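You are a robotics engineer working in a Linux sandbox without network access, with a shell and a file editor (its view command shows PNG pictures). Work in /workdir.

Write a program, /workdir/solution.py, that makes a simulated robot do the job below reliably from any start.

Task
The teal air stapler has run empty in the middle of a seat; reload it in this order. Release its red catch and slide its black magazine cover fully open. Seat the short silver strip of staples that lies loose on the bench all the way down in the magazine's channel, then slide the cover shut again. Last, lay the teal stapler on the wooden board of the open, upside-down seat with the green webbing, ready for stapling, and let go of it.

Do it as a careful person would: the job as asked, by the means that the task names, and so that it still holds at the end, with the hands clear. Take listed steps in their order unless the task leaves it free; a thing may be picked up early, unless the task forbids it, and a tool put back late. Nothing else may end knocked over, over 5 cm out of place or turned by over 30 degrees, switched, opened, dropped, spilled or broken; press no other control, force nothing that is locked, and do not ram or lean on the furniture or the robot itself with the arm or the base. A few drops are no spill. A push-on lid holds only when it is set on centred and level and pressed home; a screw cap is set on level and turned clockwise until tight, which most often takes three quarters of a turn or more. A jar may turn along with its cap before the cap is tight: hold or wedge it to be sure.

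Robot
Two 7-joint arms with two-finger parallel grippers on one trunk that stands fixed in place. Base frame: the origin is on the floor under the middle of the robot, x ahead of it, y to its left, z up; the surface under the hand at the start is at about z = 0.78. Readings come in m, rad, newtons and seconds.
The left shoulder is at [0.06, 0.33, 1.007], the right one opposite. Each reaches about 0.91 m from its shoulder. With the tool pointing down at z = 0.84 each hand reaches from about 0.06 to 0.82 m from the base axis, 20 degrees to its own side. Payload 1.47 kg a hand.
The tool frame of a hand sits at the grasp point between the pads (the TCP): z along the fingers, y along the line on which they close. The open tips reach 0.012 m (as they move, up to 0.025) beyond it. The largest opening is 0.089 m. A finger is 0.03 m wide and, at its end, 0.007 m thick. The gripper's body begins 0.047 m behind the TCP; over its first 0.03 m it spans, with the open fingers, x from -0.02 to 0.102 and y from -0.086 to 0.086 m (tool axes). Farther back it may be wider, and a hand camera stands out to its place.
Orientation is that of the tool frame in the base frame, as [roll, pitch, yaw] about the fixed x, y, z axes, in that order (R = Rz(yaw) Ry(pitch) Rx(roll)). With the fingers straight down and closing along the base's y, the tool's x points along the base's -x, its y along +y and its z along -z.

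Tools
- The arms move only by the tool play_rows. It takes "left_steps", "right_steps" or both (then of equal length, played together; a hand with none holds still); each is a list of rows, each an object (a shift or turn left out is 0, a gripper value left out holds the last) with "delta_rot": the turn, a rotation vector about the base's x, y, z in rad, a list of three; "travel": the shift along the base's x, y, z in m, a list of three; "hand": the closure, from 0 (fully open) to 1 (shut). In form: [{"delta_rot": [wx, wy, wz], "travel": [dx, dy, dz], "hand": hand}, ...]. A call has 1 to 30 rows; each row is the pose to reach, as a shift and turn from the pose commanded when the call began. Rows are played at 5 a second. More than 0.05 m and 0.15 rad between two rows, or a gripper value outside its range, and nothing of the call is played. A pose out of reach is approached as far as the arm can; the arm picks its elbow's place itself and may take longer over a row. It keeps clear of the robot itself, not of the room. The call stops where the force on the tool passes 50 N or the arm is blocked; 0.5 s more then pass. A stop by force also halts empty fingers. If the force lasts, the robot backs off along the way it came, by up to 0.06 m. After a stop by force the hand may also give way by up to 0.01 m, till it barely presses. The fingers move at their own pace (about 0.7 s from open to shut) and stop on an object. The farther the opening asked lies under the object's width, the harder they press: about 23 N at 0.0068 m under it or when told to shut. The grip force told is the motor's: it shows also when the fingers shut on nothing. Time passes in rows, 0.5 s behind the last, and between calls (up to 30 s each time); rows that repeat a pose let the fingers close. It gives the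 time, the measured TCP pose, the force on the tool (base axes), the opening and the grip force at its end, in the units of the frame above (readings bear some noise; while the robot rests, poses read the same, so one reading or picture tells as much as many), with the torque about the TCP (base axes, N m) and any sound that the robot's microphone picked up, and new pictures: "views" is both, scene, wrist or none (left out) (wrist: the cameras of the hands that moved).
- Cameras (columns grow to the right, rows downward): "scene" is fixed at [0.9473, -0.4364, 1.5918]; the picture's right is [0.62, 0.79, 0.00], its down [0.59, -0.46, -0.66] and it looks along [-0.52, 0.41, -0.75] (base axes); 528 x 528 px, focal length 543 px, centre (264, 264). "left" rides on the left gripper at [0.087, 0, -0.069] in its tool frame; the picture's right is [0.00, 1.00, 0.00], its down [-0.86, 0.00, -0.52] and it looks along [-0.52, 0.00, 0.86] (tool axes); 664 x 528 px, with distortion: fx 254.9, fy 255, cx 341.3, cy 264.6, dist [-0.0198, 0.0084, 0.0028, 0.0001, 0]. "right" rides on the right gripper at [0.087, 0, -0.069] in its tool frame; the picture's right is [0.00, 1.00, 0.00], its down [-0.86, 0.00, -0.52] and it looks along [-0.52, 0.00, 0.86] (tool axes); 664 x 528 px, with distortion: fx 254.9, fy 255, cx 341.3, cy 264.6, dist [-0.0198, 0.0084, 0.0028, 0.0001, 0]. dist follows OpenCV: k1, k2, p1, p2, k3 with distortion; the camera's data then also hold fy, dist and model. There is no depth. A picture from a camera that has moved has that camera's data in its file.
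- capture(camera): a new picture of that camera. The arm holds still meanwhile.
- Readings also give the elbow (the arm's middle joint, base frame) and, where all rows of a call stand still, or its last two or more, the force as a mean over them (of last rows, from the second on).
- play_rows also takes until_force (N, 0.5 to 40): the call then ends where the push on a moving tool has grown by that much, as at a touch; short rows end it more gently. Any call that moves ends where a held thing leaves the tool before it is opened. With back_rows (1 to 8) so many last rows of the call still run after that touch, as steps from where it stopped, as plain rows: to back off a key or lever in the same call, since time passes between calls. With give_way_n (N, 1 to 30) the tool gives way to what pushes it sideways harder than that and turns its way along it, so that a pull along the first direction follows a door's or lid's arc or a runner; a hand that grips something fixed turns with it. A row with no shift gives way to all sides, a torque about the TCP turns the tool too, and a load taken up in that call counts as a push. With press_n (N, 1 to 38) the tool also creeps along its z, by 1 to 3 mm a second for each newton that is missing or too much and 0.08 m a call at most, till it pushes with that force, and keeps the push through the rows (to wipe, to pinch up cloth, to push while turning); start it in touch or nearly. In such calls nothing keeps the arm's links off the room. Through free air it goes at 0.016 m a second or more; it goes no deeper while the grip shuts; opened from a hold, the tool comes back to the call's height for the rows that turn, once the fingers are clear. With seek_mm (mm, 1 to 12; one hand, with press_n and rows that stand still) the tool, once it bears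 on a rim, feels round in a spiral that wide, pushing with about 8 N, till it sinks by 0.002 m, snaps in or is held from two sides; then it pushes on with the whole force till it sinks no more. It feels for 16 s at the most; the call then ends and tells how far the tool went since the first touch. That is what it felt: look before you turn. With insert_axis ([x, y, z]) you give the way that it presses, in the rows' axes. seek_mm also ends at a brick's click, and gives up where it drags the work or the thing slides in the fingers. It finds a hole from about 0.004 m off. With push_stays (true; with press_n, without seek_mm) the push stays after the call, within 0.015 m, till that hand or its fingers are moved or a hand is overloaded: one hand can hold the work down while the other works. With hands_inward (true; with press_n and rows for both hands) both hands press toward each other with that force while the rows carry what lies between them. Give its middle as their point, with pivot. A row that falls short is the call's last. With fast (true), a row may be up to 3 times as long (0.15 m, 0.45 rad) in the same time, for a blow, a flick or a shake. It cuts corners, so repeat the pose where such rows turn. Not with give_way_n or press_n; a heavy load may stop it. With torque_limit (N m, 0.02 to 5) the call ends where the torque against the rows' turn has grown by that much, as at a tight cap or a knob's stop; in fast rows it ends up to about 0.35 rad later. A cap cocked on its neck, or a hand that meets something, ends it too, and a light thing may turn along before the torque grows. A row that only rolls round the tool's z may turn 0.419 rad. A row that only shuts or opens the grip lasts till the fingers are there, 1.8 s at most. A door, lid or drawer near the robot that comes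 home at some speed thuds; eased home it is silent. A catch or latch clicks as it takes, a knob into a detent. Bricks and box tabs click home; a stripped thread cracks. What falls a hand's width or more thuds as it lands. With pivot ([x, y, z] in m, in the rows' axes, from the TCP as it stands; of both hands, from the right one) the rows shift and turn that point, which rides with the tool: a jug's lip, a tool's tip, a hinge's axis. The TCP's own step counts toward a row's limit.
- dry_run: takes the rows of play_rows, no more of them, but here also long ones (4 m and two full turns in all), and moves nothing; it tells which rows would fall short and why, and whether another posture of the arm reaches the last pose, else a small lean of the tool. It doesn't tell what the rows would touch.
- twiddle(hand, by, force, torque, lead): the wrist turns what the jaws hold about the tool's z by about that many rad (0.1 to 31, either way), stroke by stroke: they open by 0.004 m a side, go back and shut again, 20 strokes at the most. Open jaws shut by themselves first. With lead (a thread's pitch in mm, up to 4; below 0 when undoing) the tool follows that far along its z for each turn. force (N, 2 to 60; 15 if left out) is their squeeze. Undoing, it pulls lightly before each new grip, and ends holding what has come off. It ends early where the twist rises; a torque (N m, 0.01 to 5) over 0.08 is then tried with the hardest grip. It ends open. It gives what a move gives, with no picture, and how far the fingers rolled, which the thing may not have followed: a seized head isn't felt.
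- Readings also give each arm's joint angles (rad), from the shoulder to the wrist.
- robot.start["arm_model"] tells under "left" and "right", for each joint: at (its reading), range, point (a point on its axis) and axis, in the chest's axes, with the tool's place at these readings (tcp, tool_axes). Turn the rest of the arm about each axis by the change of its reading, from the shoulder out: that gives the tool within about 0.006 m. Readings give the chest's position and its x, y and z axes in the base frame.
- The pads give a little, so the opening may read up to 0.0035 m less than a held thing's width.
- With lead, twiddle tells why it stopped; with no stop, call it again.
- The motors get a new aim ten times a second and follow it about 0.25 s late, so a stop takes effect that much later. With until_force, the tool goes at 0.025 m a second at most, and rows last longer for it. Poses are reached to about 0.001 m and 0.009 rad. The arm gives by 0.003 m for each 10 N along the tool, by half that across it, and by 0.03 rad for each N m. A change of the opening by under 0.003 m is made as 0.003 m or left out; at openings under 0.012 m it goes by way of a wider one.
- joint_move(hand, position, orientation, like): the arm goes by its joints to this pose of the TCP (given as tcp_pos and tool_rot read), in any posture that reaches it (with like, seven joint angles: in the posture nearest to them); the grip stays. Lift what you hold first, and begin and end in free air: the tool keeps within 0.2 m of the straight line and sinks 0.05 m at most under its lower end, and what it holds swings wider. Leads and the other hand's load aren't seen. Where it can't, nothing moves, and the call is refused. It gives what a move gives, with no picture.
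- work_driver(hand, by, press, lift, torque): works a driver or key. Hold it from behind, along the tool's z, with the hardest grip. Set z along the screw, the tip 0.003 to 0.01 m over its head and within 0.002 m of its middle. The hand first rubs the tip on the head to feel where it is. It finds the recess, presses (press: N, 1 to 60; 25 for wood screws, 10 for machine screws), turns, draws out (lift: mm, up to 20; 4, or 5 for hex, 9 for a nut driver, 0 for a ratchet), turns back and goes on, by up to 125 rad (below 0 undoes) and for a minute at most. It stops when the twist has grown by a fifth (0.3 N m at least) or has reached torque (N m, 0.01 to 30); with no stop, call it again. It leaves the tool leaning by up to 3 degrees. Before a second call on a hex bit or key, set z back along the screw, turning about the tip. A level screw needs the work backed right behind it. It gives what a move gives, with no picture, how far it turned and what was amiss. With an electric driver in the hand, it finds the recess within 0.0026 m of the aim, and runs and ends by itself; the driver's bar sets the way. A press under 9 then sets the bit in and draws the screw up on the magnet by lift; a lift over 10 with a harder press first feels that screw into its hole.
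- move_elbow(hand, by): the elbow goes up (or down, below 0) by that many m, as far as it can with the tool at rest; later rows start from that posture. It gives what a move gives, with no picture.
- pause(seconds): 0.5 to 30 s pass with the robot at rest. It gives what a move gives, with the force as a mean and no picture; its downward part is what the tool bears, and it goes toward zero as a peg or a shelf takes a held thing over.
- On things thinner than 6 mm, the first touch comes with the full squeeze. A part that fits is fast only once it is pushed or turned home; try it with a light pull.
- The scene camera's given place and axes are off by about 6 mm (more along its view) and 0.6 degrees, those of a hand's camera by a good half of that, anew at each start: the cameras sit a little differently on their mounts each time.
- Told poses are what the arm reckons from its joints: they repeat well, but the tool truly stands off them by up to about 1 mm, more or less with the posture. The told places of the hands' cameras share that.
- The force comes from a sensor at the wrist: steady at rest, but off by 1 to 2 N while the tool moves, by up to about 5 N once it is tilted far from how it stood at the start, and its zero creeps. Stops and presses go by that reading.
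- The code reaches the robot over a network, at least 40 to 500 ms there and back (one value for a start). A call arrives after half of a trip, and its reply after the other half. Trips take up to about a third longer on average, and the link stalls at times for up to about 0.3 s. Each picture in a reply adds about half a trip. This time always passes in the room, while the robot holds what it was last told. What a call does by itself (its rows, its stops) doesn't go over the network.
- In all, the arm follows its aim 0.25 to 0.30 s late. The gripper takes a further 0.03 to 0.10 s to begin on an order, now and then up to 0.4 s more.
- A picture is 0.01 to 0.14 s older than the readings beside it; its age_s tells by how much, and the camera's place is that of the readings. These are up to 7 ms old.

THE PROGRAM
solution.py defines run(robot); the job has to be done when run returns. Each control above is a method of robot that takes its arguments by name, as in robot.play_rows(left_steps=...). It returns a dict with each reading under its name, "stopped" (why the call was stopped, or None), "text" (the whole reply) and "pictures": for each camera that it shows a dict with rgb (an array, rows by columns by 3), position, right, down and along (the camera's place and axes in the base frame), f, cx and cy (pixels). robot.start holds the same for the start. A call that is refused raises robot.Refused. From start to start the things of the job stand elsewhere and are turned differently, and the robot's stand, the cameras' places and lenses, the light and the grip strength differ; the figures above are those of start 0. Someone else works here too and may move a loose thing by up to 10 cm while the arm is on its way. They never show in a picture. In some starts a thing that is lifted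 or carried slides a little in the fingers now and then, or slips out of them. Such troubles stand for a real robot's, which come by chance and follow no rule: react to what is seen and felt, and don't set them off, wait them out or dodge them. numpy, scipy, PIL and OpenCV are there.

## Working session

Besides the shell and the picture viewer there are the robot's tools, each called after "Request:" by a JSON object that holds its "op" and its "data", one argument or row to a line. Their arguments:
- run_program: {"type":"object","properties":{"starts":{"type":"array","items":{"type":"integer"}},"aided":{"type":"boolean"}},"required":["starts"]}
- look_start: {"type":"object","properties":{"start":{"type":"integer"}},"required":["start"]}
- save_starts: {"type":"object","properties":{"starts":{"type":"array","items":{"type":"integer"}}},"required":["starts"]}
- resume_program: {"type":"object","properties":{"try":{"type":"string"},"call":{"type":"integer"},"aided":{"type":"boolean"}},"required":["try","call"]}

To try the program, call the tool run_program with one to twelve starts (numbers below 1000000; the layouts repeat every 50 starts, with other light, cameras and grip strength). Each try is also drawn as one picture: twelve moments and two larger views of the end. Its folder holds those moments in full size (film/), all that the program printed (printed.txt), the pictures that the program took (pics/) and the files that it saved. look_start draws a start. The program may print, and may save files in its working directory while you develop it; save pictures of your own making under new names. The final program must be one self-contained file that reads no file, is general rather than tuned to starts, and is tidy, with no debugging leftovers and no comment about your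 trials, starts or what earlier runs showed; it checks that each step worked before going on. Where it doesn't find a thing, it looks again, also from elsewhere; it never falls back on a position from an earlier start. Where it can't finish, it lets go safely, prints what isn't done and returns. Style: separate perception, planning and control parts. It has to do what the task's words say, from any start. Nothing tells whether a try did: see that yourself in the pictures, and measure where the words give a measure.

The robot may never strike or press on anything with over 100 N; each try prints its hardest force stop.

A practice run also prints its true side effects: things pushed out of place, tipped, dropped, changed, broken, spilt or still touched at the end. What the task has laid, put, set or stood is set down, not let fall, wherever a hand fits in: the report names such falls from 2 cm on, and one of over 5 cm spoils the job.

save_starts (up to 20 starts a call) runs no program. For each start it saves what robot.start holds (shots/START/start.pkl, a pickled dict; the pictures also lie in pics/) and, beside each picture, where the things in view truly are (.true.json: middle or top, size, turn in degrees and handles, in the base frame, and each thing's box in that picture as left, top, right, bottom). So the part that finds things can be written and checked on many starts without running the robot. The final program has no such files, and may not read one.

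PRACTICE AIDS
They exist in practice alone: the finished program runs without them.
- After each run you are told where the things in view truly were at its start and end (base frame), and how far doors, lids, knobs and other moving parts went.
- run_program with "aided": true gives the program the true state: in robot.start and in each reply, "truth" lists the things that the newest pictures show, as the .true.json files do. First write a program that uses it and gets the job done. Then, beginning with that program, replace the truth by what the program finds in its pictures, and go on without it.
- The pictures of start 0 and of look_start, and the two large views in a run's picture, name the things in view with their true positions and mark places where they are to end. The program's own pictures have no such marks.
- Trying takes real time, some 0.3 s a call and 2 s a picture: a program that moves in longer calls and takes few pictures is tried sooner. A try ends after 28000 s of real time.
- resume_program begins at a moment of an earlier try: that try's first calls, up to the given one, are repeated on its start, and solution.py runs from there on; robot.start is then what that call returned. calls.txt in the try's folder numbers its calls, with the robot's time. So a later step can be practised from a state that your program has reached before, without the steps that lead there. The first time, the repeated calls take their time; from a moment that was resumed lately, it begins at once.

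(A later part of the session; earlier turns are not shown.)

```bash
cd /workdir && mkdir -p dev/v2 && cp src/p?.py dev/v2/ && cat build.sh && ./build.sh && wc -l solution.py src/p?.py && cat src/p0.py src/p1.py
```

```text
#!/bin/bash
cd /workdir; cat src/p0.py src/p1.py src/p2.py src/p3.py > solution.py
[ "$1" = dbg ] && cat dev/dbg.py >> solution.py
python3 -m py_compile solution.py; rm -rf __pycache__; wc -l solution.py
1445 solution.py
  1445 solution.py
   107 src/p0.py
   499 src/p1.py
   226 src/p2.py
   613 src/p3.py
  2890 total
"""Reloads the teal air stapler and lays it on the board of the open seat.

The stapler is first put down on a free place that both hands reach. The left hand holds it while
the right hand works catch and cover. The strip lies flat but fits the channel only on edge, so the
right hand takes it by its ends and passes it to the left hand, which takes it by its faces.

Parts: geometry, perception, planning, control. Lengths are in m, angles in rad, forces in N.
"""
import copy
from dataclasses import dataclass, replace
from functools import cached_property
from itertools import chain, product

import cv2
import numpy as np
from scipy import ndimage
from scipy.linalg import block_diag
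from scipy.spatial.transform import Rotation

# ======================================================================================================
# Geometry
# ======================================================================================================

MM = 0.001
UP = np.array([0.0, 0.0, 1.0])
BENCH_Z = 0.78
MAX_OPENING = 0.089


def wrap(angle):
    return (angle + np.pi) % (2 * np.pi) - np.pi


def direction(yaw):
    return np.array([np.cos(yaw), np.sin(yaw), 0.0])


def box(xs, ys, zs):
    return np.array([(x, y, z) for x in xs for y in ys for z in zs], float)


def tip_reach(opening):
    """How far the finger tips stand beyond the TCP at this opening."""
    return MM * np.interp(opening / MM, [0, 14, 22, 36, 47, 54, 63, 71, 80, 89],
                          [24.8, 25.3, 25.4, 24.5, 23.5, 22.5, 20.7, 18.4, 15.6, 12.3])


@dataclass(frozen=True)
class Frame:
    """Where a thing lies: a point of its underside, its turn about the vertical and its tilt."""
    origin: np.ndarray
    yaw: float
    pitch: float = 0.0
    roll: float = 0.0

    @cached_property
    def axes(self):
        return Rotation.from_euler('xyz', [self.roll, self.pitch, self.yaw]).as_matrix()

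    def to_base(self, points):
        return np.asarray(points, float) @ self.axes.T + self.origin

    def to_local(self, points):
        return (np.asarray(points, float) - self.origin) @ self.axes

    def level_at(self, height):
        return Frame(np.r_[self.origin[:2], height], self.yaw)

    def aligned(self, yaw):
        """For a thing whose ends are alike: this frame or its half turn, whichever is nearer to a yaw."""
        return replace(self, yaw=yaw + wrap(2 * (self.yaw - yaw)) / 2)

    def near(self, other, distance, angle=np.inf):
        return (np.linalg.norm((self.origin - other.origin)[:2]) < distance
                and abs(wrap(self.yaw - other.yaw)) < angle)


@dataclass(frozen=True)
class Pose:
    """A tool pose. With no pitch and roll the fingers point down and the camera stands towards heading."""
    position: np.ndarray
    heading: float
    pitch: float = 0.0
    roll: float = 0.0

    @property
    def axes(self):
        return Rotation.from_euler('xyz', [np.pi + self.roll, self.pitch, self.heading]).as_matrix()

    def to_base(self, points):
        return np.asarray(points, float) @ self.axes.T + self.position

    def shifted(self, shift):
        return replace(self, position=self.position + shift)

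    def backed(self, distance):
        return self.shifted(-distance * self.axes[:, 2])

    def within(self, frame):
        """This pose, taken as given in a frame, in the base frame."""
        roll, pitch, heading = Rotation.from_matrix(frame.axes @ self.axes).as_euler('xyz')
        return Pose(frame.to_base(self.position), heading, pitch, wrap(roll - np.pi))

    def numbers(self):
        return np.r_[self.position, self.heading, self.pitch, self.roll]


# ======================================================================================================
# Perception: cameras and outline fitting
# ======================================================================================================

COLOUR_WEIGHTS = {'teal': (-1, 1, 0), 'red': (1, -1, 0), 'dark': (-0.33, -0.33, -0.33), 'light': (1, 0, 0)}
LEAST_EDGE = 9.0    # smallest colour step that counts as an edge
EDGE_NOISE = 1.5    # px; generous, as neighbouring edge points err alike


@dataclass(frozen=True)
class Mount:
    """How a camera sits off its told place: shift and turn in its own axes, and their covariance."""
    offset: np.ndarray
    covariance: np.ndarray

    @staticmethod
    def unknown(shift, turn):
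        return Mount(np.zeros(6), np.diag([shift] * 3 + [turn] * 3) ** 2)


@dataclass(frozen=True)
class Solid:
    """A convex, evenly coloured part. Its outline is used where the corners' trust averages above 0."""
    corners: np.ndarray
    colour: str
    trust: np.ndarray = None


class View:
    """A picture with its camera. A hand camera's view also holds the hand's pose and opening."""

    def __init__(self, picture, mount, tool=None, opening=None):
        self.rgb = np.asarray(picture['rgb'], np.float32)
        self.focal = np.array([picture['f'], picture.get('fy', picture['f'])], float)
        self.centre = np.array([picture['cx'], picture['cy']], float)
        self.distortion = np.array(picture.get('dist', [0] * 5), float)
        self.mount, self.tool, self.opening = mount, tool, opening
        self._told = (np.array(picture['position'], float),
                      np.array([picture['right'], picture['down'], picture['along']], float))
        self._channels = {}
        self._sit(mount.offset)
        self.clear = self._clear_of_gripper()

    def _sit(self, offset):
        origin, axes = self._told
        self.origin = origin + offset[:3] @ axes
        self.axes = Rotation.from_rotvec(offset[3:]).as_matrix().T @ axes

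    def with_offset(self, offset):
        view = copy.copy(self)
        view._sit(offset)
        return view

    def project(self, points):
        """Pixels of base points; points that are behind or beside the camera land far outside."""
        local = (np.asarray(points, float) - self.origin) @ self.axes.T
        depth = np.maximum(local[..., 2], 1e-4)
        x, y = np.clip(local[..., 0] / depth, -4, 4), np.clip(local[..., 1] / depth, -4, 4)
        k1, k2, p1, p2, k3 = self.distortion
        r2 = np.minimum(x * x + y * y, 3.5)
        gain = 1 + r2 * (k1 + r2 * (k2 + r2 * k3))
        bent = np.stack([x * gain + 2 * p1 * x * y + p2 * (r2 + 2 * x * x),
                         y * gain + 2 * p2 * x * y + p1 * (r2 + 2 * y * y)], -1)
        return bent * self.focal + self.centre

    def shows(self, points):
        return bool(sample(self.clear, self.project(points)[None]).all())

    def channel(self, colour):
        """The picture as one number per pixel that is high on things of this colour."""
        if colour not in self._channels:
            self._channels[colour] = cv2.GaussianBlur(self.rgb, (0, 0), 0.7) @ np.float32(COLOUR_WEIGHTS[colour])
        return self._channels[colour]

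    def silhouette(self, solids):
        """1 on the pixels that these convex sets of base points cover."""
        mask = np.zeros(self.rgb.shape[:2], np.uint8)
        for corners in solids:
            cv2.fillConvexPoly(mask, cv2.convexHull(np.int32(self.project(corners).round())), 1)
        return mask

    def _clear_of_gripper(self):
        if self.tool is None:
            return np.ones(self.rgb.shape[:2], np.uint8)
        tip, half = tip_reach(self.opening), self.opening / 2
        solids = [box((-0.02, 0.03), (-0.05, 0.05), (-0.06, -0.046))]
        for side in (-1, 1):
            solids.append(box((-0.017, 0.017), (side * (half - 0.001), side * (half + 0.009)), (-0.03, tip + 0.001)))
            solids.append(box((-0.017, 0.011), (side * half, side * (half + 0.017)), (-0.03, tip - 0.007)))
            solids.append(np.vstack([box((-0.02, 0.018), (side * half, side * (half + 0.019)), (tip - 0.036,)),
                                     box((-0.02, 0.018), (side * half / 2, side * (half / 2 + 0.052)), (-0.052,))]))
        return 1 - self.silhouette([self.tool.to_base(corners) for corners in solids])


def sample(image, pixels):
    """Values of an image at an array of pixels (rows, columns, 2); 0 outside the image."""
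    pixels = np.float32(pixels)
    return cv2.remap(image, pixels[..., 0], pixels[..., 1], cv2.INTER_LINEAR, borderMode=cv2.BORDER_CONSTANT)


class TopView:
    """A view redrawn from straight above, true to scale for what lies at one height."""

    def __init__(self, view, height, cell, xs=(0.15, 1.05), ys=(-0.7, 0.7)):
        self.cell, self.corner = cell, np.array([xs[0], ys[0], height])
        x, y = np.meshgrid(np.arange(*xs, cell), np.arange(*ys, cell))
        self.points = np.stack([x, y, np.full_like(x, height)], -1)
        self.pixels = view.project(self.points)
        self.rgb = sample(view.rgb, self.pixels)
        self.seen = sample(view.clear, self.pixels) > 0

    def share(self, colour):
        """How strongly each cell has this colour, whatever its brightness."""
        return self.seen * (self.rgb @ np.float32(COLOUR_WEIGHTS[colour])) / (self.rgb.sum(-1) + 40)

    def blobs(self, mask, least_area, most_area):
        """The connected patches of a mask, each as its smallest rectangle: (frame, length, width, area)."""
        found = []
        for contour in cv2.findContours(np.uint8(mask), cv2.RETR_EXTERNAL, cv2.CHAIN_APPROX_NONE)[0]:
            area = (cv2.contourArea(contour) + len(contour) / 2) * self.cell ** 2
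            if least_area <= area <= most_area:
                centre, (length, width), angle = cv2.minAreaRect(contour)
                if width > length:
                    length, width, angle = width, length, angle + 90
                frame = Frame(self.corner + self.cell * np.r_[centre, 0], np.radians(angle))
                found.append((frame, (length + 1) * self.cell, (width + 1) * self.cell, area))
        return found

    def at(self, image, points):
        """The values that an image of this top view has at some base points."""
        cells = ((np.asarray(points) - self.corner)[..., 1::-1] / self.cell).round().astype(int)
        cells = cells.clip(0, np.array(image.shape[:2]) - 1)
        return image[cells[..., 0], cells[..., 1]]

    def cloth(self):
        """The cells that show the bench's blue cloth."""
        rgb = cv2.GaussianBlur(self.rgb, (0, 0), 1.0)
        blue = (rgb[..., 2] - rgb[..., 1]) / (rgb[..., 2] + rgb[..., 1] + 20)
        if not self.seen.any():
            return self.seen
        bluish = self.seen & (blue >= np.percentile(blue[self.seen], 90) - 0.055)
        return bluish & (rgb[..., 2] > 0.6 * np.percentile(rgb[..., 2][bluish], 70))


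def outline_samples(view, solid, spacing=3.0):
    """Points along the outline of a solid, as weights of its corners, and their outward normals."""
    pixels = view.project(solid.corners)
    hull = cv2.convexHull(np.float32(pixels), returnPoints=False).ravel()
    weights, normals = [], []
    for a, b in zip(hull, np.roll(hull, -1)):
        side = pixels[b] - pixels[a]
        length = np.linalg.norm(side) + 1e-9
        count = int(np.clip(round(length / spacing), 1, 40))
        along = (np.arange(count) + 0.5) / count
        share = np.zeros((count, len(pixels)))
        share[:, a] += 1 - along
        share[:, b] += along
        weights.append(share)
        normals.append(np.tile([side[1] / length, -side[0] / length], (count, 1)))
    return np.vstack(weights), np.vstack(normals)


def match_outline(view, solid, reach, clear):
    """Looks along the normals of a solid's outline for where its colour ends.

    Gives corner weights, normal and edge pixel of the points with an edge, and the number of points in sight.
    """
    weights, normals = outline_samples(view, solid)
    pixels = view.project(weights @ solid.corners)
    steps = np.arange(-reach - 1.5, reach + 1.6, 0.5)
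    lines = pixels[:, None] + steps[:, None] * normals[:, None]
    in_sight = sample(clear, lines).min(axis=1) > 0
    if solid.trust is not None:
        in_sight &= weights @ solid.trust > 0
    profile = sample(view.channel(solid.colour), lines)
    drop, steps = profile[:, :-4] - profile[:, 4:], steps[2:-2]
    best = np.argmax(drop * (1 - 0.3 * (steps / (reach + 1)) ** 2), axis=1).clip(1, len(steps) - 2)
    before, peak, after = (drop[np.arange(len(drop)), best + k] for k in (-1, 0, 1))
    shift = steps[best] + 0.25 * ((after - before) / np.maximum(2 * peak - before - after, 1e-3)).clip(-2, 2)
    found = in_sight & (peak > LEAST_EDGE) & (peak > 0.97 * np.maximum(before, after))
    return weights[found], normals[found], (pixels + shift[:, None] * normals)[found], int(in_sight.sum())


@dataclass(frozen=True)
class Fit:
    values: np.ndarray      # the model's parameters
    doubts: np.ndarray      # their standard deviations
    mount: Mount
    matched: np.ndarray     # for each solid: outline points that lie on an edge of the picture
    in_sight: np.ndarray    # for each solid: outline points that could be checked


def fit_solids(view, solids_at, guess, spread, reaches, clear=None):
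    """Moves a model's parameters, and the camera within its uncertainty, till the outlines lie on edges."""
    clear = view.clear if clear is None else clear
    start = np.r_[view.mount.offset, guess]
    prior = block_diag(np.linalg.inv(view.mount.covariance), np.diag(1 / np.square(spread)))
    state = start.copy()

    def misses(at, matches):
        camera = view.with_offset(at[:6])
        return [((camera.project(weights @ solid.corners) - edges) * normals).sum(axis=1)
                for solid, (weights, normals, edges, _) in zip(solids_at(at[6:]), matches)]

    for reach in reaches:
        camera = view.with_offset(state[:6])
        matches = [match_outline(camera, solid, reach, clear) for solid in solids_at(state[6:])]
        miss = np.concatenate(misses(state, matches))
        slope = np.array([(np.concatenate(misses(state + nudge, matches)) - miss) / 1e-6
                          for nudge in 1e-6 * np.eye(len(state))]).T
        step = np.zeros(len(state))
        for scale in (1.0, 0.6, 0.4, 0.3, 0.3):
            weight = 1 / (1 + ((miss + slope @ step) / (scale * reach)) ** 2) / EDGE_NOISE ** 2
            information = slope.T @ (slope * weight[:, None]) + prior
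            step = np.linalg.solve(information, -slope.T @ (weight * miss) - prior @ (state - start))
        state = state + step
    covariance = np.linalg.inv(information)
    return Fit(state[6:], np.sqrt(np.diag(covariance))[6:], Mount(state[:6], covariance[:6, :6]),
               np.array([(abs(miss) < 1.2).sum() for miss in misses(state, matches)]),
               np.array([match[3] for match in matches]))


def calibrate(view):
    """The mount of a hand camera, from where it sees its own empty fingers; None if they don't stand out."""
< truncated lines 344-345 >
...ach(view.opening) + values[1], view.opening / 2 + values[0]
        trust = np.array([0.01, 1, -3, 1, -3, 1, -3, 1])
        return [Solid(view.tool.to_base(box((-0.015, 0.0146), (side * half, side * (half + 0.0075)),
                                            (tip - 0.03, tip))), 'dark', trust) for side in (-1, 1)]

    whole = np.ones_like(view.clear)
    fits = [fit_solids(view, fingers, [0.0003, -0.001], [0.0004, 0.0003], reaches, whole)
            for reaches in ((22, 14, 8, 4, 2, 2), (12, 8, 4, 2, 2))]
    fit = max(fits, key=lambda each: each.matched.sum())
    return fit.mount if (fit.matched > 0.55 * fit.in_sight).all() else None


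# ======================================================================================================
# Perception: the things of the job
# ======================================================================================================

# The stapler lies on its side. In its frame x runs from the head to the hose, y from handle to magazine.
HEAD_OUTLINE = MM * np.array([(-123.5, -49.6), (-126.7, 2.1), (-121.6, 31.5), (-100.4, 32.0),
                              (-82.3, 21.9), (-72.2, -0.4), (-66.3, -36.1), (-74.4, -49.7)])
HEAD = np.vstack([np.c_[HEAD_OUTLINE, np.full(8, z)] for z in (0.004, 0.044)])
LABEL = MM * box((-103.0, -55.6), (41.5, 60.7), (33.1,))
CATCH = MM * np.vstack([box((56.4, 72.9), (15.3, 30.8), (32.7, 43.2)), box((57.7, 71.6), (16.6, 29.5), (44.5,))])
COUPLING = MM * np.array([(x, -22.0 + 10.6 * np.cos(a), 22.6 + 10.6 * np.sin(a))
                          for x in (86.3, 114.4) for a in np.arange(12) * np.pi / 6])
STAPLER_OUTLINE = MM * box(np.linspace(-134, 125, 8), (-74, 0, 72), (0,))
HANDLE_GRIP = MM * np.array([-40.0, -22.0, 23.0])    # on the handle's axis, beside the centre of mass
COVER_TRAVEL, CATCH_TRAVEL = 0.095, 0.010
CHANNEL_Y, CHANNEL_RIM, CHANNEL_XS = 0.0511, 0.029, (-0.108, -0.016)
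STRIP_SIZE = MM * np.array([40.0, 12.0, 6.0])
BOARD_Z = BENCH_Z + 0.07


@dataclass(frozen=True)
class Stapler(Frame):
    """cover and catch tell how far these are slid open; each is None where it wasn't seen."""
    cover: float = None
    catch: float = None
    fit: Fit = None

    def rests_at(self, frame):
        """Whether it lies level at the height of a frame, and about at its place."""
        return (self.near(frame, 0.03, 0.25) and abs(self.origin[2] - frame.origin[2]) < 0.012
                and np.hypot(self.pitch, self.roll) < 0.12)


def stapler_solids(frame, cover, catch):
    return [Solid(frame.to_base(HEAD), 'teal', np.repeat([-4.0, 1.0], 8)),
            Solid(frame.to_base(LABEL + [cover, 0, 0]), 'teal'),
            Solid(frame.to_base(CATCH - [0, catch, 0]), 'red'),
            Solid(frame.to_base(COUPLING), 'red')]


def label_shift(view, frame):
    """How far along the magazine the cover's teal label shows best."""
    shifts = np.arange(0, COVER_TRAVEL + 0.001, 0.0025)
    patch = box(np.linspace(-0.102, -0.057, 12), np.linspace(0.043, 0.059, 7), (0.033,))
    pixels = view.project(frame.to_base(patch + np.multiply.outer(shifts, [1, 0, 0])[:, None]))
    return shifts[np.argmax(sample(view.channel('teal'), pixels).mean(axis=1))]


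def fit_stapler(view, guess, flat=True):
    """The stapler's exact place and state from a guess of its place; None if the picture doesn't bear it out.

    Unless it is known to lie flat at the guess's height, its height and tilt are fitted too.
    """
    def solids_at(values):
        return stapler_solids(Frame(values[:3], *values[3:6]), *values[6:])

    freedom = 1e-4 if flat else 1.0
    spread = [0.02, 0.02, 0.02 * freedom, 0.2, 0.3 * freedom, 0.3 * freedom, 0.01, 0.01]
    values = np.r_[guess.origin, guess.yaw, guess.pitch, guess.roll, 0.0, CATCH_TRAVEL / 2]
    for reaches in [(10, 6), (6, 3, 2)] if flat else [(18, 14, 10), (10, 6, 4), (4, 2, 2)]:
        values[6] = label_shift(view, Frame(values[:3], *values[3:6]))
        fit = fit_solids(view, solids_at, values, spread, reaches)
        values = fit.values.copy()
    matched = (fit.in_sight >= 8) & (fit.matched > 0.45 * fit.in_sight)
    if (not matched[0] or matched.sum() < (2 if flat else 3) or fit.matched.sum() < 0.62 * fit.in_sight.sum()
            or fit.doubts[3] > 0.015):
        return None
    shown = matched & [view.shows(solid.corners) for solid in solids_at(values)]
    return Stapler(values[:3], wrap(values[3]), *values[4:6],
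                   values[6] if shown[1] else None, values[7] if shown[2] else None, fit)


def guess_stapler(view, level):
    """Where the stapler may lie at this height, from teal and red patches as far apart as its parts."""
    top = TopView(view, level + 0.035, 0.003)
    green = top.rgb[..., 1] * (top.share('teal') > 0.055)
    teal = ndimage.binary_opening((green > 70) & (green > 0.6 * ndimage.maximum_filter(green, 25)), iterations=2)
    heads, reds = top.blobs(teal, 0.0012, 0.013), top.blobs(top.share('red') > 0.15, 0.00008, 0.0022)
    for firsts, first_part, second_part, slack in ((heads, HEAD, COUPLING, 0.025), (heads, HEAD, CATCH, 0.025),
                                                   (reds, CATCH, COUPLING, 0.012)):
        model = (second_part.mean(axis=0) - first_part.mean(axis=0))[:2]
        for (first, *_), (second, *_) in product(firsts, reds):
            link = second.origin - first.origin
            if abs(np.linalg.norm(link) - np.linalg.norm(model)) < slack:
                yaw = np.arctan2(link[1], link[0]) - np.arctan2(model[1], model[0])
                yield Frame(Frame(second.origin, yaw).to_base(-second_part.mean(axis=0)), yaw).level_at(level)


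def best_of(staplers):
    return max(filter(None, staplers), key=lambda stapler: stapler.fit.matched.sum(), default=None)


def follow_stapler(view, guess, seat):
    """The stapler near a guess. Clear of the seat it lies flat on the bench; on or against the seat it may not."""
    if seat.touches(guess):
        return fit_stapler(view, guess, flat=False)
    return fit_stapler(view, guess.level_at(BENCH_Z))


def find_stapler(view, seat):
    """The stapler anywhere in the picture, or None."""
    guesses = [guess for level in (BENCH_Z, BENCH_Z + 0.04, BOARD_Z + 0.005) for guess in guess_stapler(view, level)
               if level == BENCH_Z or seat.touches(guess)]
    return best_of(follow_stapler(view, guess, seat) for guess in guesses)


def find_strips(view, level=BENCH_Z, xs=(0.25, 0.95), ys=(-0.65, 0.15)):
    """Light bars of the strip's size that lie free on the cloth or on a higher level, the likeliest first."""
    top = TopView(view, level + 0.005, 0.001, xs, ys)
    red = top.rgb[..., 0]
    ground = cv2.medianBlur(np.uint8(red), 61).astype(np.float32)
    lift = np.where(top.seen, red / (ground + 5) - 1, 0)
    light = (lift > 0.13) & (lift > 0.45 * ndimage.maximum_filter(lift, 9))
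    light = cv2.morphologyEx(np.uint8(light), cv2.MORPH_OPEN, cv2.getStructuringElement(cv2.MORPH_ELLIPSE, (5, 5)))
    cloth = top.cloth() if level == BENCH_Z else top.seen
    spine = box(np.linspace(-0.012, 0.012, 7), (0,), (0,))
    borders = [box(np.linspace(-0.018, 0.018, 9), (side * 0.018,), (0,)) for side in (-1, 1)]
    borders += [box((side * 0.029, side * 0.032), (-0.001, 0, 0.001), (0,)) for side in (-1, 1)]
    found = []
    for frame, length, width, area in top.blobs(light, 0.00018, 0.0011):
        colour = top.at(top.rgb, frame.to_base(spine)).mean(axis=0)
        around = sorted(np.median(top.at(red, frame.to_base(border))) for border in borders)
        on_cloth = top.at(cloth, frame.to_base(np.vstack(borders))).mean()
        if (0.034 < length < 0.052 and width < 0.024 and area > 0.68 * length * width and on_cloth > 0.5
                and colour[0] < 1.12 * colour[2] and colour[0] > 1.15 * around[2]):
            oddness = (abs(length - 0.041) / 0.005 + abs(width - 0.014) / 0.005 + 4 * (1 - on_cloth)
                       + 3 * (around[3] > (colour[0] + around[1]) / 2))
            found.append((oddness, frame.level_at(level)))
    return [frame for oddness, frame in sorted(found, key=lambda each: each[0]) if oddness < 5]


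def find_strips_on(view, stapler):
    """Like find_strips, for a strip that lies on top of the open magazine."""
    x, y, _ = middle = stapler.to_base([np.mean(CHANNEL_XS), CHANNEL_Y, CHANNEL_RIM])
    return [strip for strip in find_strips(view, middle[2], (x - 0.11, x + 0.11), (y - 0.11, y + 0.11))
            if (abs(stapler.to_local(strip.origin) - stapler.to_local(middle))[:2] < (0.05, 0.018)).all()]


def fit_strip(view, guess):
    """The exact place of the flat strip, or None. Its sides mirror light or dark, so their lit depth is free."""
    length, width, height = STRIP_SIZE

    def strip(values):
        corners = box((-length / 2, length / 2), (-width / 2, width / 2), (height - values[3], height))
        return [Solid(Frame(np.r_[values[:2], guess.origin[2]], values[2]).to_base(corners), 'light')]

    fit = fit_solids(view, strip, [*guess.origin[:2], guess.yaw, height / 2], [0.01, 0.01, 0.2, 0.002], (6, 4, 2, 2))
    if fit.matched[0] < max(12, 0.5 * fit.in_sight[0]):
        return None
    return Frame(np.r_[fit.values[:2], guess.origin[2]], fit.values[2])


def follow_strip(view, guess):
    """The strip at a guess or else, if that is on the bench, somewhere around it; None if there is none."""
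    x, y, level = guess.origin
    strips = find_strips(view, level, (x - 0.17, x + 0.17), (y - 0.17, y + 0.17))
    found = [strip for strip in strips if strip.near(guess, 0.02)] + (strips if level == BENCH_Z else [])
    return found[0].aligned(guess.yaw) if found else None


def strip_in_channel(view, stapler):
    """Where along the open magazine (stapler x) the strip shows; None if the channel is empty."""
    xs = np.arange(*CHANNEL_XS, 0.001)

    def light(ys):
        points = box(xs, CHANNEL_Y + ys, (CHANNEL_RIM,)).reshape(len(xs), len(ys), 3)
        return sample(view.channel('light'), view.project(stapler.to_base(points)))

    walls = np.median(light(np.array([-0.009, 0.009])))
    runs, count = ndimage.label(light(np.linspace(-0.003, 0.003, 7)).max(axis=1) > 1.5 * walls + 12)
    for run in range(1, count + 1):
        if 0.03 < np.ptp(xs[runs == run]) < 0.06:
            return xs[runs == run].mean()
    return None


def droop_in_hand(view, level):
    """How far the held stapler's tail has swung down about the jaws' line; level is where it would be without."""
    pivot, axis = level.to_base(HANDLE_GRIP), view.tool.axes[:, 1]
    axis = axis * np.sign(axis @ direction(level.yaw + np.pi / 2))
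    catch = level.to_base(MM * box((59, 65, 71), (17, 23, 29), (44,))) - pivot
    droops = np.radians(np.arange(-16, 70, 1))
    pixels = view.project([Rotation.from_rotvec(axis * droop).apply(catch) + pivot for droop in droops])
    red = (sample(view.channel('red'), pixels) > 60).mean(axis=1)
    return droops[red > 0.8 * red.max()].mean() if red.max() > 0.3 else droops[0]


@dataclass(frozen=True)
class Seat(Frame):
    """The open seat, at the middle of the webbed hole in its board; hole holds the hole's half sides."""
    hole: np.ndarray = None
    padded: tuple = ()    # the quarter turns of the frame whose +y side has wadding on the wood

    def turned(self, quarters):
        hole = self.hole[::-1] if quarters % 2 else self.hole
        return Seat(self.origin, wrap(self.yaw + quarters * np.pi / 2), hole=hole)

    def gap_to(self, points):
        """How far the nearest of some points is from the seat's outside, seen from above."""
        beyond = abs(self.to_local(points))[:, :2] - (self.hole + 0.12)
        return np.linalg.norm(np.maximum(beyond, 0), axis=1).min()

    def touches(self, stapler):
        return self.gap_to(stapler.to_base(STAPLER_OUTLINE)) == 0


def find_seat(view):
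    """The green webbing in its frame of light wood; None if it isn't in the picture."""
    top = TopView(view, BOARD_Z, 0.004)
    green = ndimage.binary_closing(top.share('teal') > 0.05, iterations=3)
    warmth = top.rgb[..., 0] - top.rgb[..., 2]
    for patch, length, width, _ in sorted(top.blobs(green, 0.02, 0.09), key=lambda blob: -blob[3]):
        def hole(values):
            corners = box((-values[3], values[3]), (-values[4], values[4]), (0,))
            return [Solid(Frame(np.r_[values[:2], BOARD_Z], values[2]).to_base(corners), 'dark')]

        fit = fit_solids(view, hole, [*patch.origin[:2], patch.yaw, length / 2, width / 2],
                         [0.03, 0.03, 0.2, 0.02, 0.02], (22, 14, 8, 4, 2))
        seat = Seat(np.r_[fit.values[:2], BOARD_Z], fit.values[2], hole=fit.values[3:])
        sides = [seat.turned(quarters) for quarters in range(4)]
        planks = [side.to_base(box(np.linspace(-0.1, 0.1, 15), side.hole[1] + np.linspace(0.05, 0.08, 4), (0,)))
                  for side in sides]
        colours = {quarters: np.median(top.at(warmth, plank)[top.at(top.seen, plank)])
                   for quarters, plank in enumerate(planks) if top.at(top.seen, plank).sum() > 15}
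        wood = max(colours.values(), default=0)
        if wood > 15 and fit.matched[0] > max(60, 0.6 * fit.in_sight[0]):
            return replace(seat, padded=tuple(quarters for quarters in colours if colours[quarters] < 0.3 * wood))
    return None


class BenchMap:
    """Where the bench is, what lies on it apart from the stapler, and to which side the stapler's hose bends."""

    def __init__(self, views, stapler):
        tops = [TopView(view, BENCH_Z, 0.004, (0.15, 0.95), (-0.6, 0.2)) for view in views]
        cloth = np.any([top.cloth() for top in tops], axis=0)
        patches, _ = ndimage.label(ndimage.binary_opening(ndimage.binary_closing(cloth, iterations=2), iterations=4))
        largest = patches == 1 + np.argmax(np.bincount(patches.ravel(), minlength=2)[1:])
        surface = np.zeros(cloth.shape, np.uint8)
        if largest.any():
            cv2.fillConvexPoly(surface, cv2.convexHull(np.int32(np.argwhere(largest)[:, ::-1])), 1)
        self.grid, self.surface, self.cloth = tops[0], surface > 0, cloth

        local = stapler.to_local(self.grid.points)
        under = (abs(local[..., 0] + 0.005) < 0.135) & (abs(local[..., 1]) < 0.08)
        covered = ndimage.binary_erosion(self.surface, iterations=3) & ~cloth & np.any([t.seen for t in tops], axis=0)
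        things, _ = ndimage.label(covered, np.ones((3, 3)))
        attached = covered & np.isin(things, things[under])
        self.clutter = covered & ~attached
        hose = attached & ~under & (local[..., 0] > 0.1) & (np.linalg.norm(local[..., :2], axis=-1) < 0.25)
        self.hose_side = np.sign(np.sum(local[hose][:, 1] - HANDLE_GRIP[1]))

    def off_bench(self, points):
        return 1 - self.grid.at(self.surface, points).mean()

    def covered(self, points):
        return 1 - self.grid.at(self.cloth, points).mean()

    def cluttered(self, points):
        return self.grid.at(self.clutter, points).mean()
```

```bash
cd /workdir && cat src/p2.py
```

```text
# ======================================================================================================
# Planning
# ======================================================================================================

SHOULDERS = {'left': np.array([0.06, 0.33, 1.007]), 'right': np.array([0.06, -0.33, 1.007])}
EASY_STRETCH = 0.68     # from shoulder to wrist
MOST_STRETCH = 0.70
WRIST_RANGE = 2.9       # of the last joint, either way
WORK_YAW = -np.pi / 2   # head to the left hand, hose and catch to the right hand
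SEAT_RIM_Z = BENCH_Z + 0.11
HANDLE_ROLL = np.radians(30)
HANDLE_WIDTH = 0.036
MOST_DROOP = np.radians(20)    # of the lifted stapler, if it is to clear the seat's rim
KNOB_TOP = 0.044        # of catch and cover
STRIP_YAW = -2.3        # around which the right wrist takes the strip at ease
STRIP_OPENING = 0.054   # of the right hand around the strip's ends
STRIP_BITE = 0.006      # how far the left hand's fingers lap over the strip's faces

ROLLED_HAND_OUTLINE = box((-0.11, -0.04, 0.03), (-0.13,), (0,))


def stretch(side, pose):
    return np.linalg.norm(pose.backed(0.25).position - SHOULDERS[side])


def within_reach(side, pose, height=0.0):
    """A pose in free air, raised to at least a height and drawn in as far as the arm's reach asks."""
    pose = pose.shifted(UP * max(0, height - pose.position[2]))
    x, y, z = pose.backed(0.25).position - SHOULDERS[side]
    share = np.sqrt(max(MOST_STRETCH ** 2 - z ** 2, 0) / (x ** 2 + y ** 2))
    return pose.shifted(min(0, share - 1) * np.array([x, y, 0]))


def twist(side, pose):
    """The heading against the arm's bearing, which is about what the last joint has to take up."""
    x, y, _ = pose.backed(0.2).position - SHOULDERS[side]
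    return wrap(pose.heading - np.arctan2(y, x))


def most_twist(side, poses):
    return abs(np.unwrap([twist(side, pose) for pose in poses])).max()


def tips_at(frame, x, y, height, opening, turn=0.0):
    """The upright pose whose finger tips are at a point of a frame, with the camera towards its x, plus turn."""
    return Pose(frame.to_base([x, y, height + tip_reach(opening)]), frame.yaw + turn)


def overlook(stapler, turn=0.0, along=0.0):
    """An upright pose from which the hand's camera sees the whole stapler, or its part around x = along."""
    heading = stapler.yaw + turn
    return Pose(stapler.to_base([along, 0.01, 0.18]) - 0.015 * direction(heading), heading)


@dataclass(frozen=True)
class HandleGrip:
    """A way to take the stapler by its handle; turn is 0 with the camera over the tail, pi over the head.

    At the centre of mass the trigger stands beside the handle, and only a rolled hand keeps clear of it.
    An upright hand has to grip farther back, which will do to pull the stapler along the bench.
    """
    turn: float
    rolled: bool = True

    @property
    def opening(self):
        return 0.047 if self.rolled else 0.055

    def pose(self, frame):
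        if not self.rolled:
            return Pose(np.array([-0.012, HANDLE_GRIP[1], 0.030]), self.turn).within(frame)
        return Pose(HANDLE_GRIP, self.turn, roll=HANDLE_ROLL * np.cos(self.turn)).backed(0.0155).within(frame)

    def overlook(self, frame):
        pose = self.pose(frame).backed(0.13)
        return pose.shifted(0.025 * direction(frame.yaw) - 0.01 * direction(pose.heading))

    def frame(self, pose):
        """Where the stapler is while a hand at this pose holds it level."""
        turned = Frame(np.zeros(3), pose.heading - self.turn)
        return Frame(pose.position - self.pose(turned).position, turned.yaw)


def plan_work_place(bench, seat, strip):
    """A free place on the bench where both hands can work on the stapler."""
    footing = box(np.linspace(-0.13, 0.11, 7), np.linspace(-0.07, 0.065, 8), (0,))
    room = box(np.arange(-0.14, 0.18, 0.006), np.arange(-0.075, 0.085, 0.006), (0,))

    def cost(place):
        to_strip = np.linalg.norm(place.to_base(room)[:, :2] - strip.origin[:2], axis=1).min() if strip else 1.0
        return (np.linalg.norm(place.origin[:2] - (0.45, -0.18))
                + 2.0 * bench.off_bench(place.to_base(footing)) + 1.0 * bench.cluttered(place.to_base(room))
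                + 5.0 * max(0, 0.05 - seat.gap_to(place.to_base(STAPLER_OUTLINE)))
                + 4.0 * max(0, 0.07 - to_strip)
                + 5.0 * max(0, stretch('left', channel_pose(place, CHANNEL_RIM)) - EASY_STRETCH))

    places = box(np.arange(0.36, 0.62, 0.01), np.arange(-0.36, -0.05, 0.01), (BENCH_Z,))
    return min((Frame(origin, WORK_YAW) for origin in places), key=cost)


def turn_to_work(stapler, hose_side):
    """The turn that brings the stapler to the work yaw without winding the hose round it."""
    yaw = wrap(stapler.yaw)
    by_the_left = yaw > np.radians(70) or (yaw > np.radians(-20) and hose_side > 0)
    return WORK_YAW - yaw + (2 * np.pi if by_the_left else 0)


def frames_between(start, goal, turn):
    count = int(np.ceil(max(abs(turn) / 0.5, np.linalg.norm(goal - start.origin) / 0.08, 1)))
    return [Frame(start.origin + (goal - start.origin) * k / count, start.yaw + turn * k / count)
            for k in range(1, count + 1)]


def plan_shifts(stapler, place, turn, seat):
    """Ways to bring the stapler to the work place, or nearer to it, best first: (grip, frames on the way)."""
    if not stapler.rests_at(stapler.level_at(BENCH_Z)):
        return []
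    away = (place.origin - seat.origin) * (1, 1, 0)
    away /= np.linalg.norm(away)
    outline = np.vstack([STAPLER_OUTLINE, ROLLED_HAND_OUTLINE])
    ways = []

    def add(route, rolled):
        grips = [HandleGrip(turn, rolled) for turn in (0.0, np.pi)]
        twists = {grip: most_twist('right', [grip.pose(frame) for frame in [stapler] + route]) for grip in grips}
        ways.extend((grip, route) for grip in sorted(grips, key=twists.get) if twists[grip] < WRIST_RANGE)

    if seat.gap_to(stapler.to_base(ROLLED_HAND_OUTLINE)) > 0.02:
        least_gap = min(0.02, seat.gap_to(stapler.to_base(STAPLER_OUTLINE)) - 0.005)
        for part in (turn, turn / 2):
            routes = [frames_between(stapler, place.origin, part)]
            for retreat in (0.0, 0.05, 0.1):
                there = frames_between(stapler, place.origin + retreat * away, 0)
                turned = frames_between(there[-1], there[-1].origin, part)
                routes.append(there + turned + frames_between(turned[-1], place.origin, 0))
            clear = [route for route in routes
                     if min(seat.gap_to(frame.to_base(outline)) for frame in route) > least_gap]
            if clear:
                add(clear[0], rolled=True)
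    pull = frames_between(stapler, place.origin + 0.05 * away, 0)
    if np.linalg.norm(pull[-1].origin - stapler.origin) > 0.02:
        add(pull, rolled=False)
    return ways


def plan_lift_grip(stapler, goal):
    """The left hand's grip that takes the stapler to a goal with the least twist of the wrist."""
    return min((HandleGrip(turn) for turn in (0.0, np.pi)),
               key=lambda grip: most_twist('left', [grip.pose(stapler), grip.pose(goal)]))


def plan_lift(stapler, goal, seat):
    """The two frames, clear above the seat's rim, between which the stapler is carried to a goal.

    From the bench it rises away from the near edge, so that it can't fall on the floor if it slips.
    """
    height = SEAT_RIM_Z + 0.04
    inward = 0.0 if seat.touches(stapler) else np.clip(seat.origin[0] - stapler.origin[0], 0, 0.06)
    return Frame(np.r_[stapler.origin[:2] + (inward, 0), height], stapler.yaw), goal.level_at(height)


def plan_catch_push(now, wanted):
    """Where the shut finger tips (stapler x, y) touch the catch from the magazine's side, before and after."""
    return [np.array([0.068, 0.038 - catch]) for catch in (now, wanted)]


def plan_cover_push(now, wanted):
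    """Where the shut finger tips (stapler x, y) touch the cover's knob from behind, before and after."""
    behind = -0.023 if wanted > COVER_TRAVEL / 2 else 0.023
    return [np.array([0.0404 + cover + behind, CHANNEL_Y]) for cover in (now, wanted)]


def strip_pose(strip, height, opening=STRIP_OPENING, turn=0.0):
    """The right hand's upright pose over the strip; without a turn, a finger stands before each of its ends."""
    return tips_at(strip, 0, 0, height, opening, turn + np.pi / 2)


def plan_strip_drag(strip, bench):
    """A pose with the edge of the shut finger tips on the strip, and a shift from there to the freer side."""
    ground = box(np.linspace(-0.04, 0.04, 17), np.linspace(0.01, 0.05, 9), (0,))
    side = min((1, -1), key=lambda each: bench.covered(strip.to_base(ground * (1, each, 1))))
    across = side * strip.axes[:, 1]
    return strip_pose(strip, 0.002, 0).shifted(0.013 * across), 0.03 * across


def hand_over_poses(point, depth):
    """The giving and the taking pose for a strip at point, whose middle is depth beyond the right hand's TCP."""
    giver = Pose(point, -np.pi / 2, pitch=np.pi / 4).backed(depth)
    taker = Pose(point, 0.0, roll=-np.pi / 4).backed(tip_reach(STRIP_SIZE[2]) + STRIP_SIZE[1] / 2 - STRIP_BITE)
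    return giver, taker


def plan_hand_over(stapler, seat, bench):
    """A point low over free bench, beyond the magazine, where the strip changes hands."""
    under = box(np.arange(-0.04, 0.041, 0.005), np.arange(-0.04, 0.041, 0.005), (0,))
    left_hand = box((-0.05, 0.03, 0.11), (0.0, 0.07, 0.14), (0,))

    def cost(point):
        return (np.linalg.norm(point - stapler.to_base([-0.06, CHANNEL_Y, 0.05]))
                + 0.5 * bench.cluttered(point + under)
                + 8.0 * max(0, 0.025 - seat.gap_to(point + left_hand))
                + 5.0 * max(0, stretch('left', hand_over_poses(point, 0.02)[1]) - EASY_STRETCH))

    return min(stapler.to_base(box(np.arange(-0.1, 0.15, 0.01), np.arange(0.14, 0.2, 0.01), (0.05,))), key=cost)


def plan_strip_carry(start, giver, stapler):
    """The right hand's way to the hand-over: straight, or higher where that would lead over the stapler."""
    line = stapler.to_local(np.linspace(start.position, giver.position, 20))
    if ((abs(line[:, 0] - 0.02) < 0.2) & (abs(line[:, 1]) < 0.11)).any():
        return [pose.shifted(UP * (BENCH_Z + 0.1 - pose.position[2])) for pose in (start, giver)] + [giver]
    return [giver]


def channel_pose(stapler, height, sideways=0.0, along=-0.058):
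    """The left hand's pose with its finger tips at this height over the channel."""
    return tips_at(stapler, along, CHANNEL_Y + sideways, height, STRIP_SIZE[2])


def plan_rest_on_board(seat):
    """Where the stapler is to lie: along a bare side of the board, head on the corner, nose to the cover's edge."""
    sides = [seat.turned(quarters) for quarters in range(4) if quarters not in seat.padded]
    side = min(sides, key=lambda each: abs(wrap(each.yaw - WORK_YAW)))
    return Frame(side.to_base([-0.045, side.hole[1] + 0.021, 0]), side.yaw)
```

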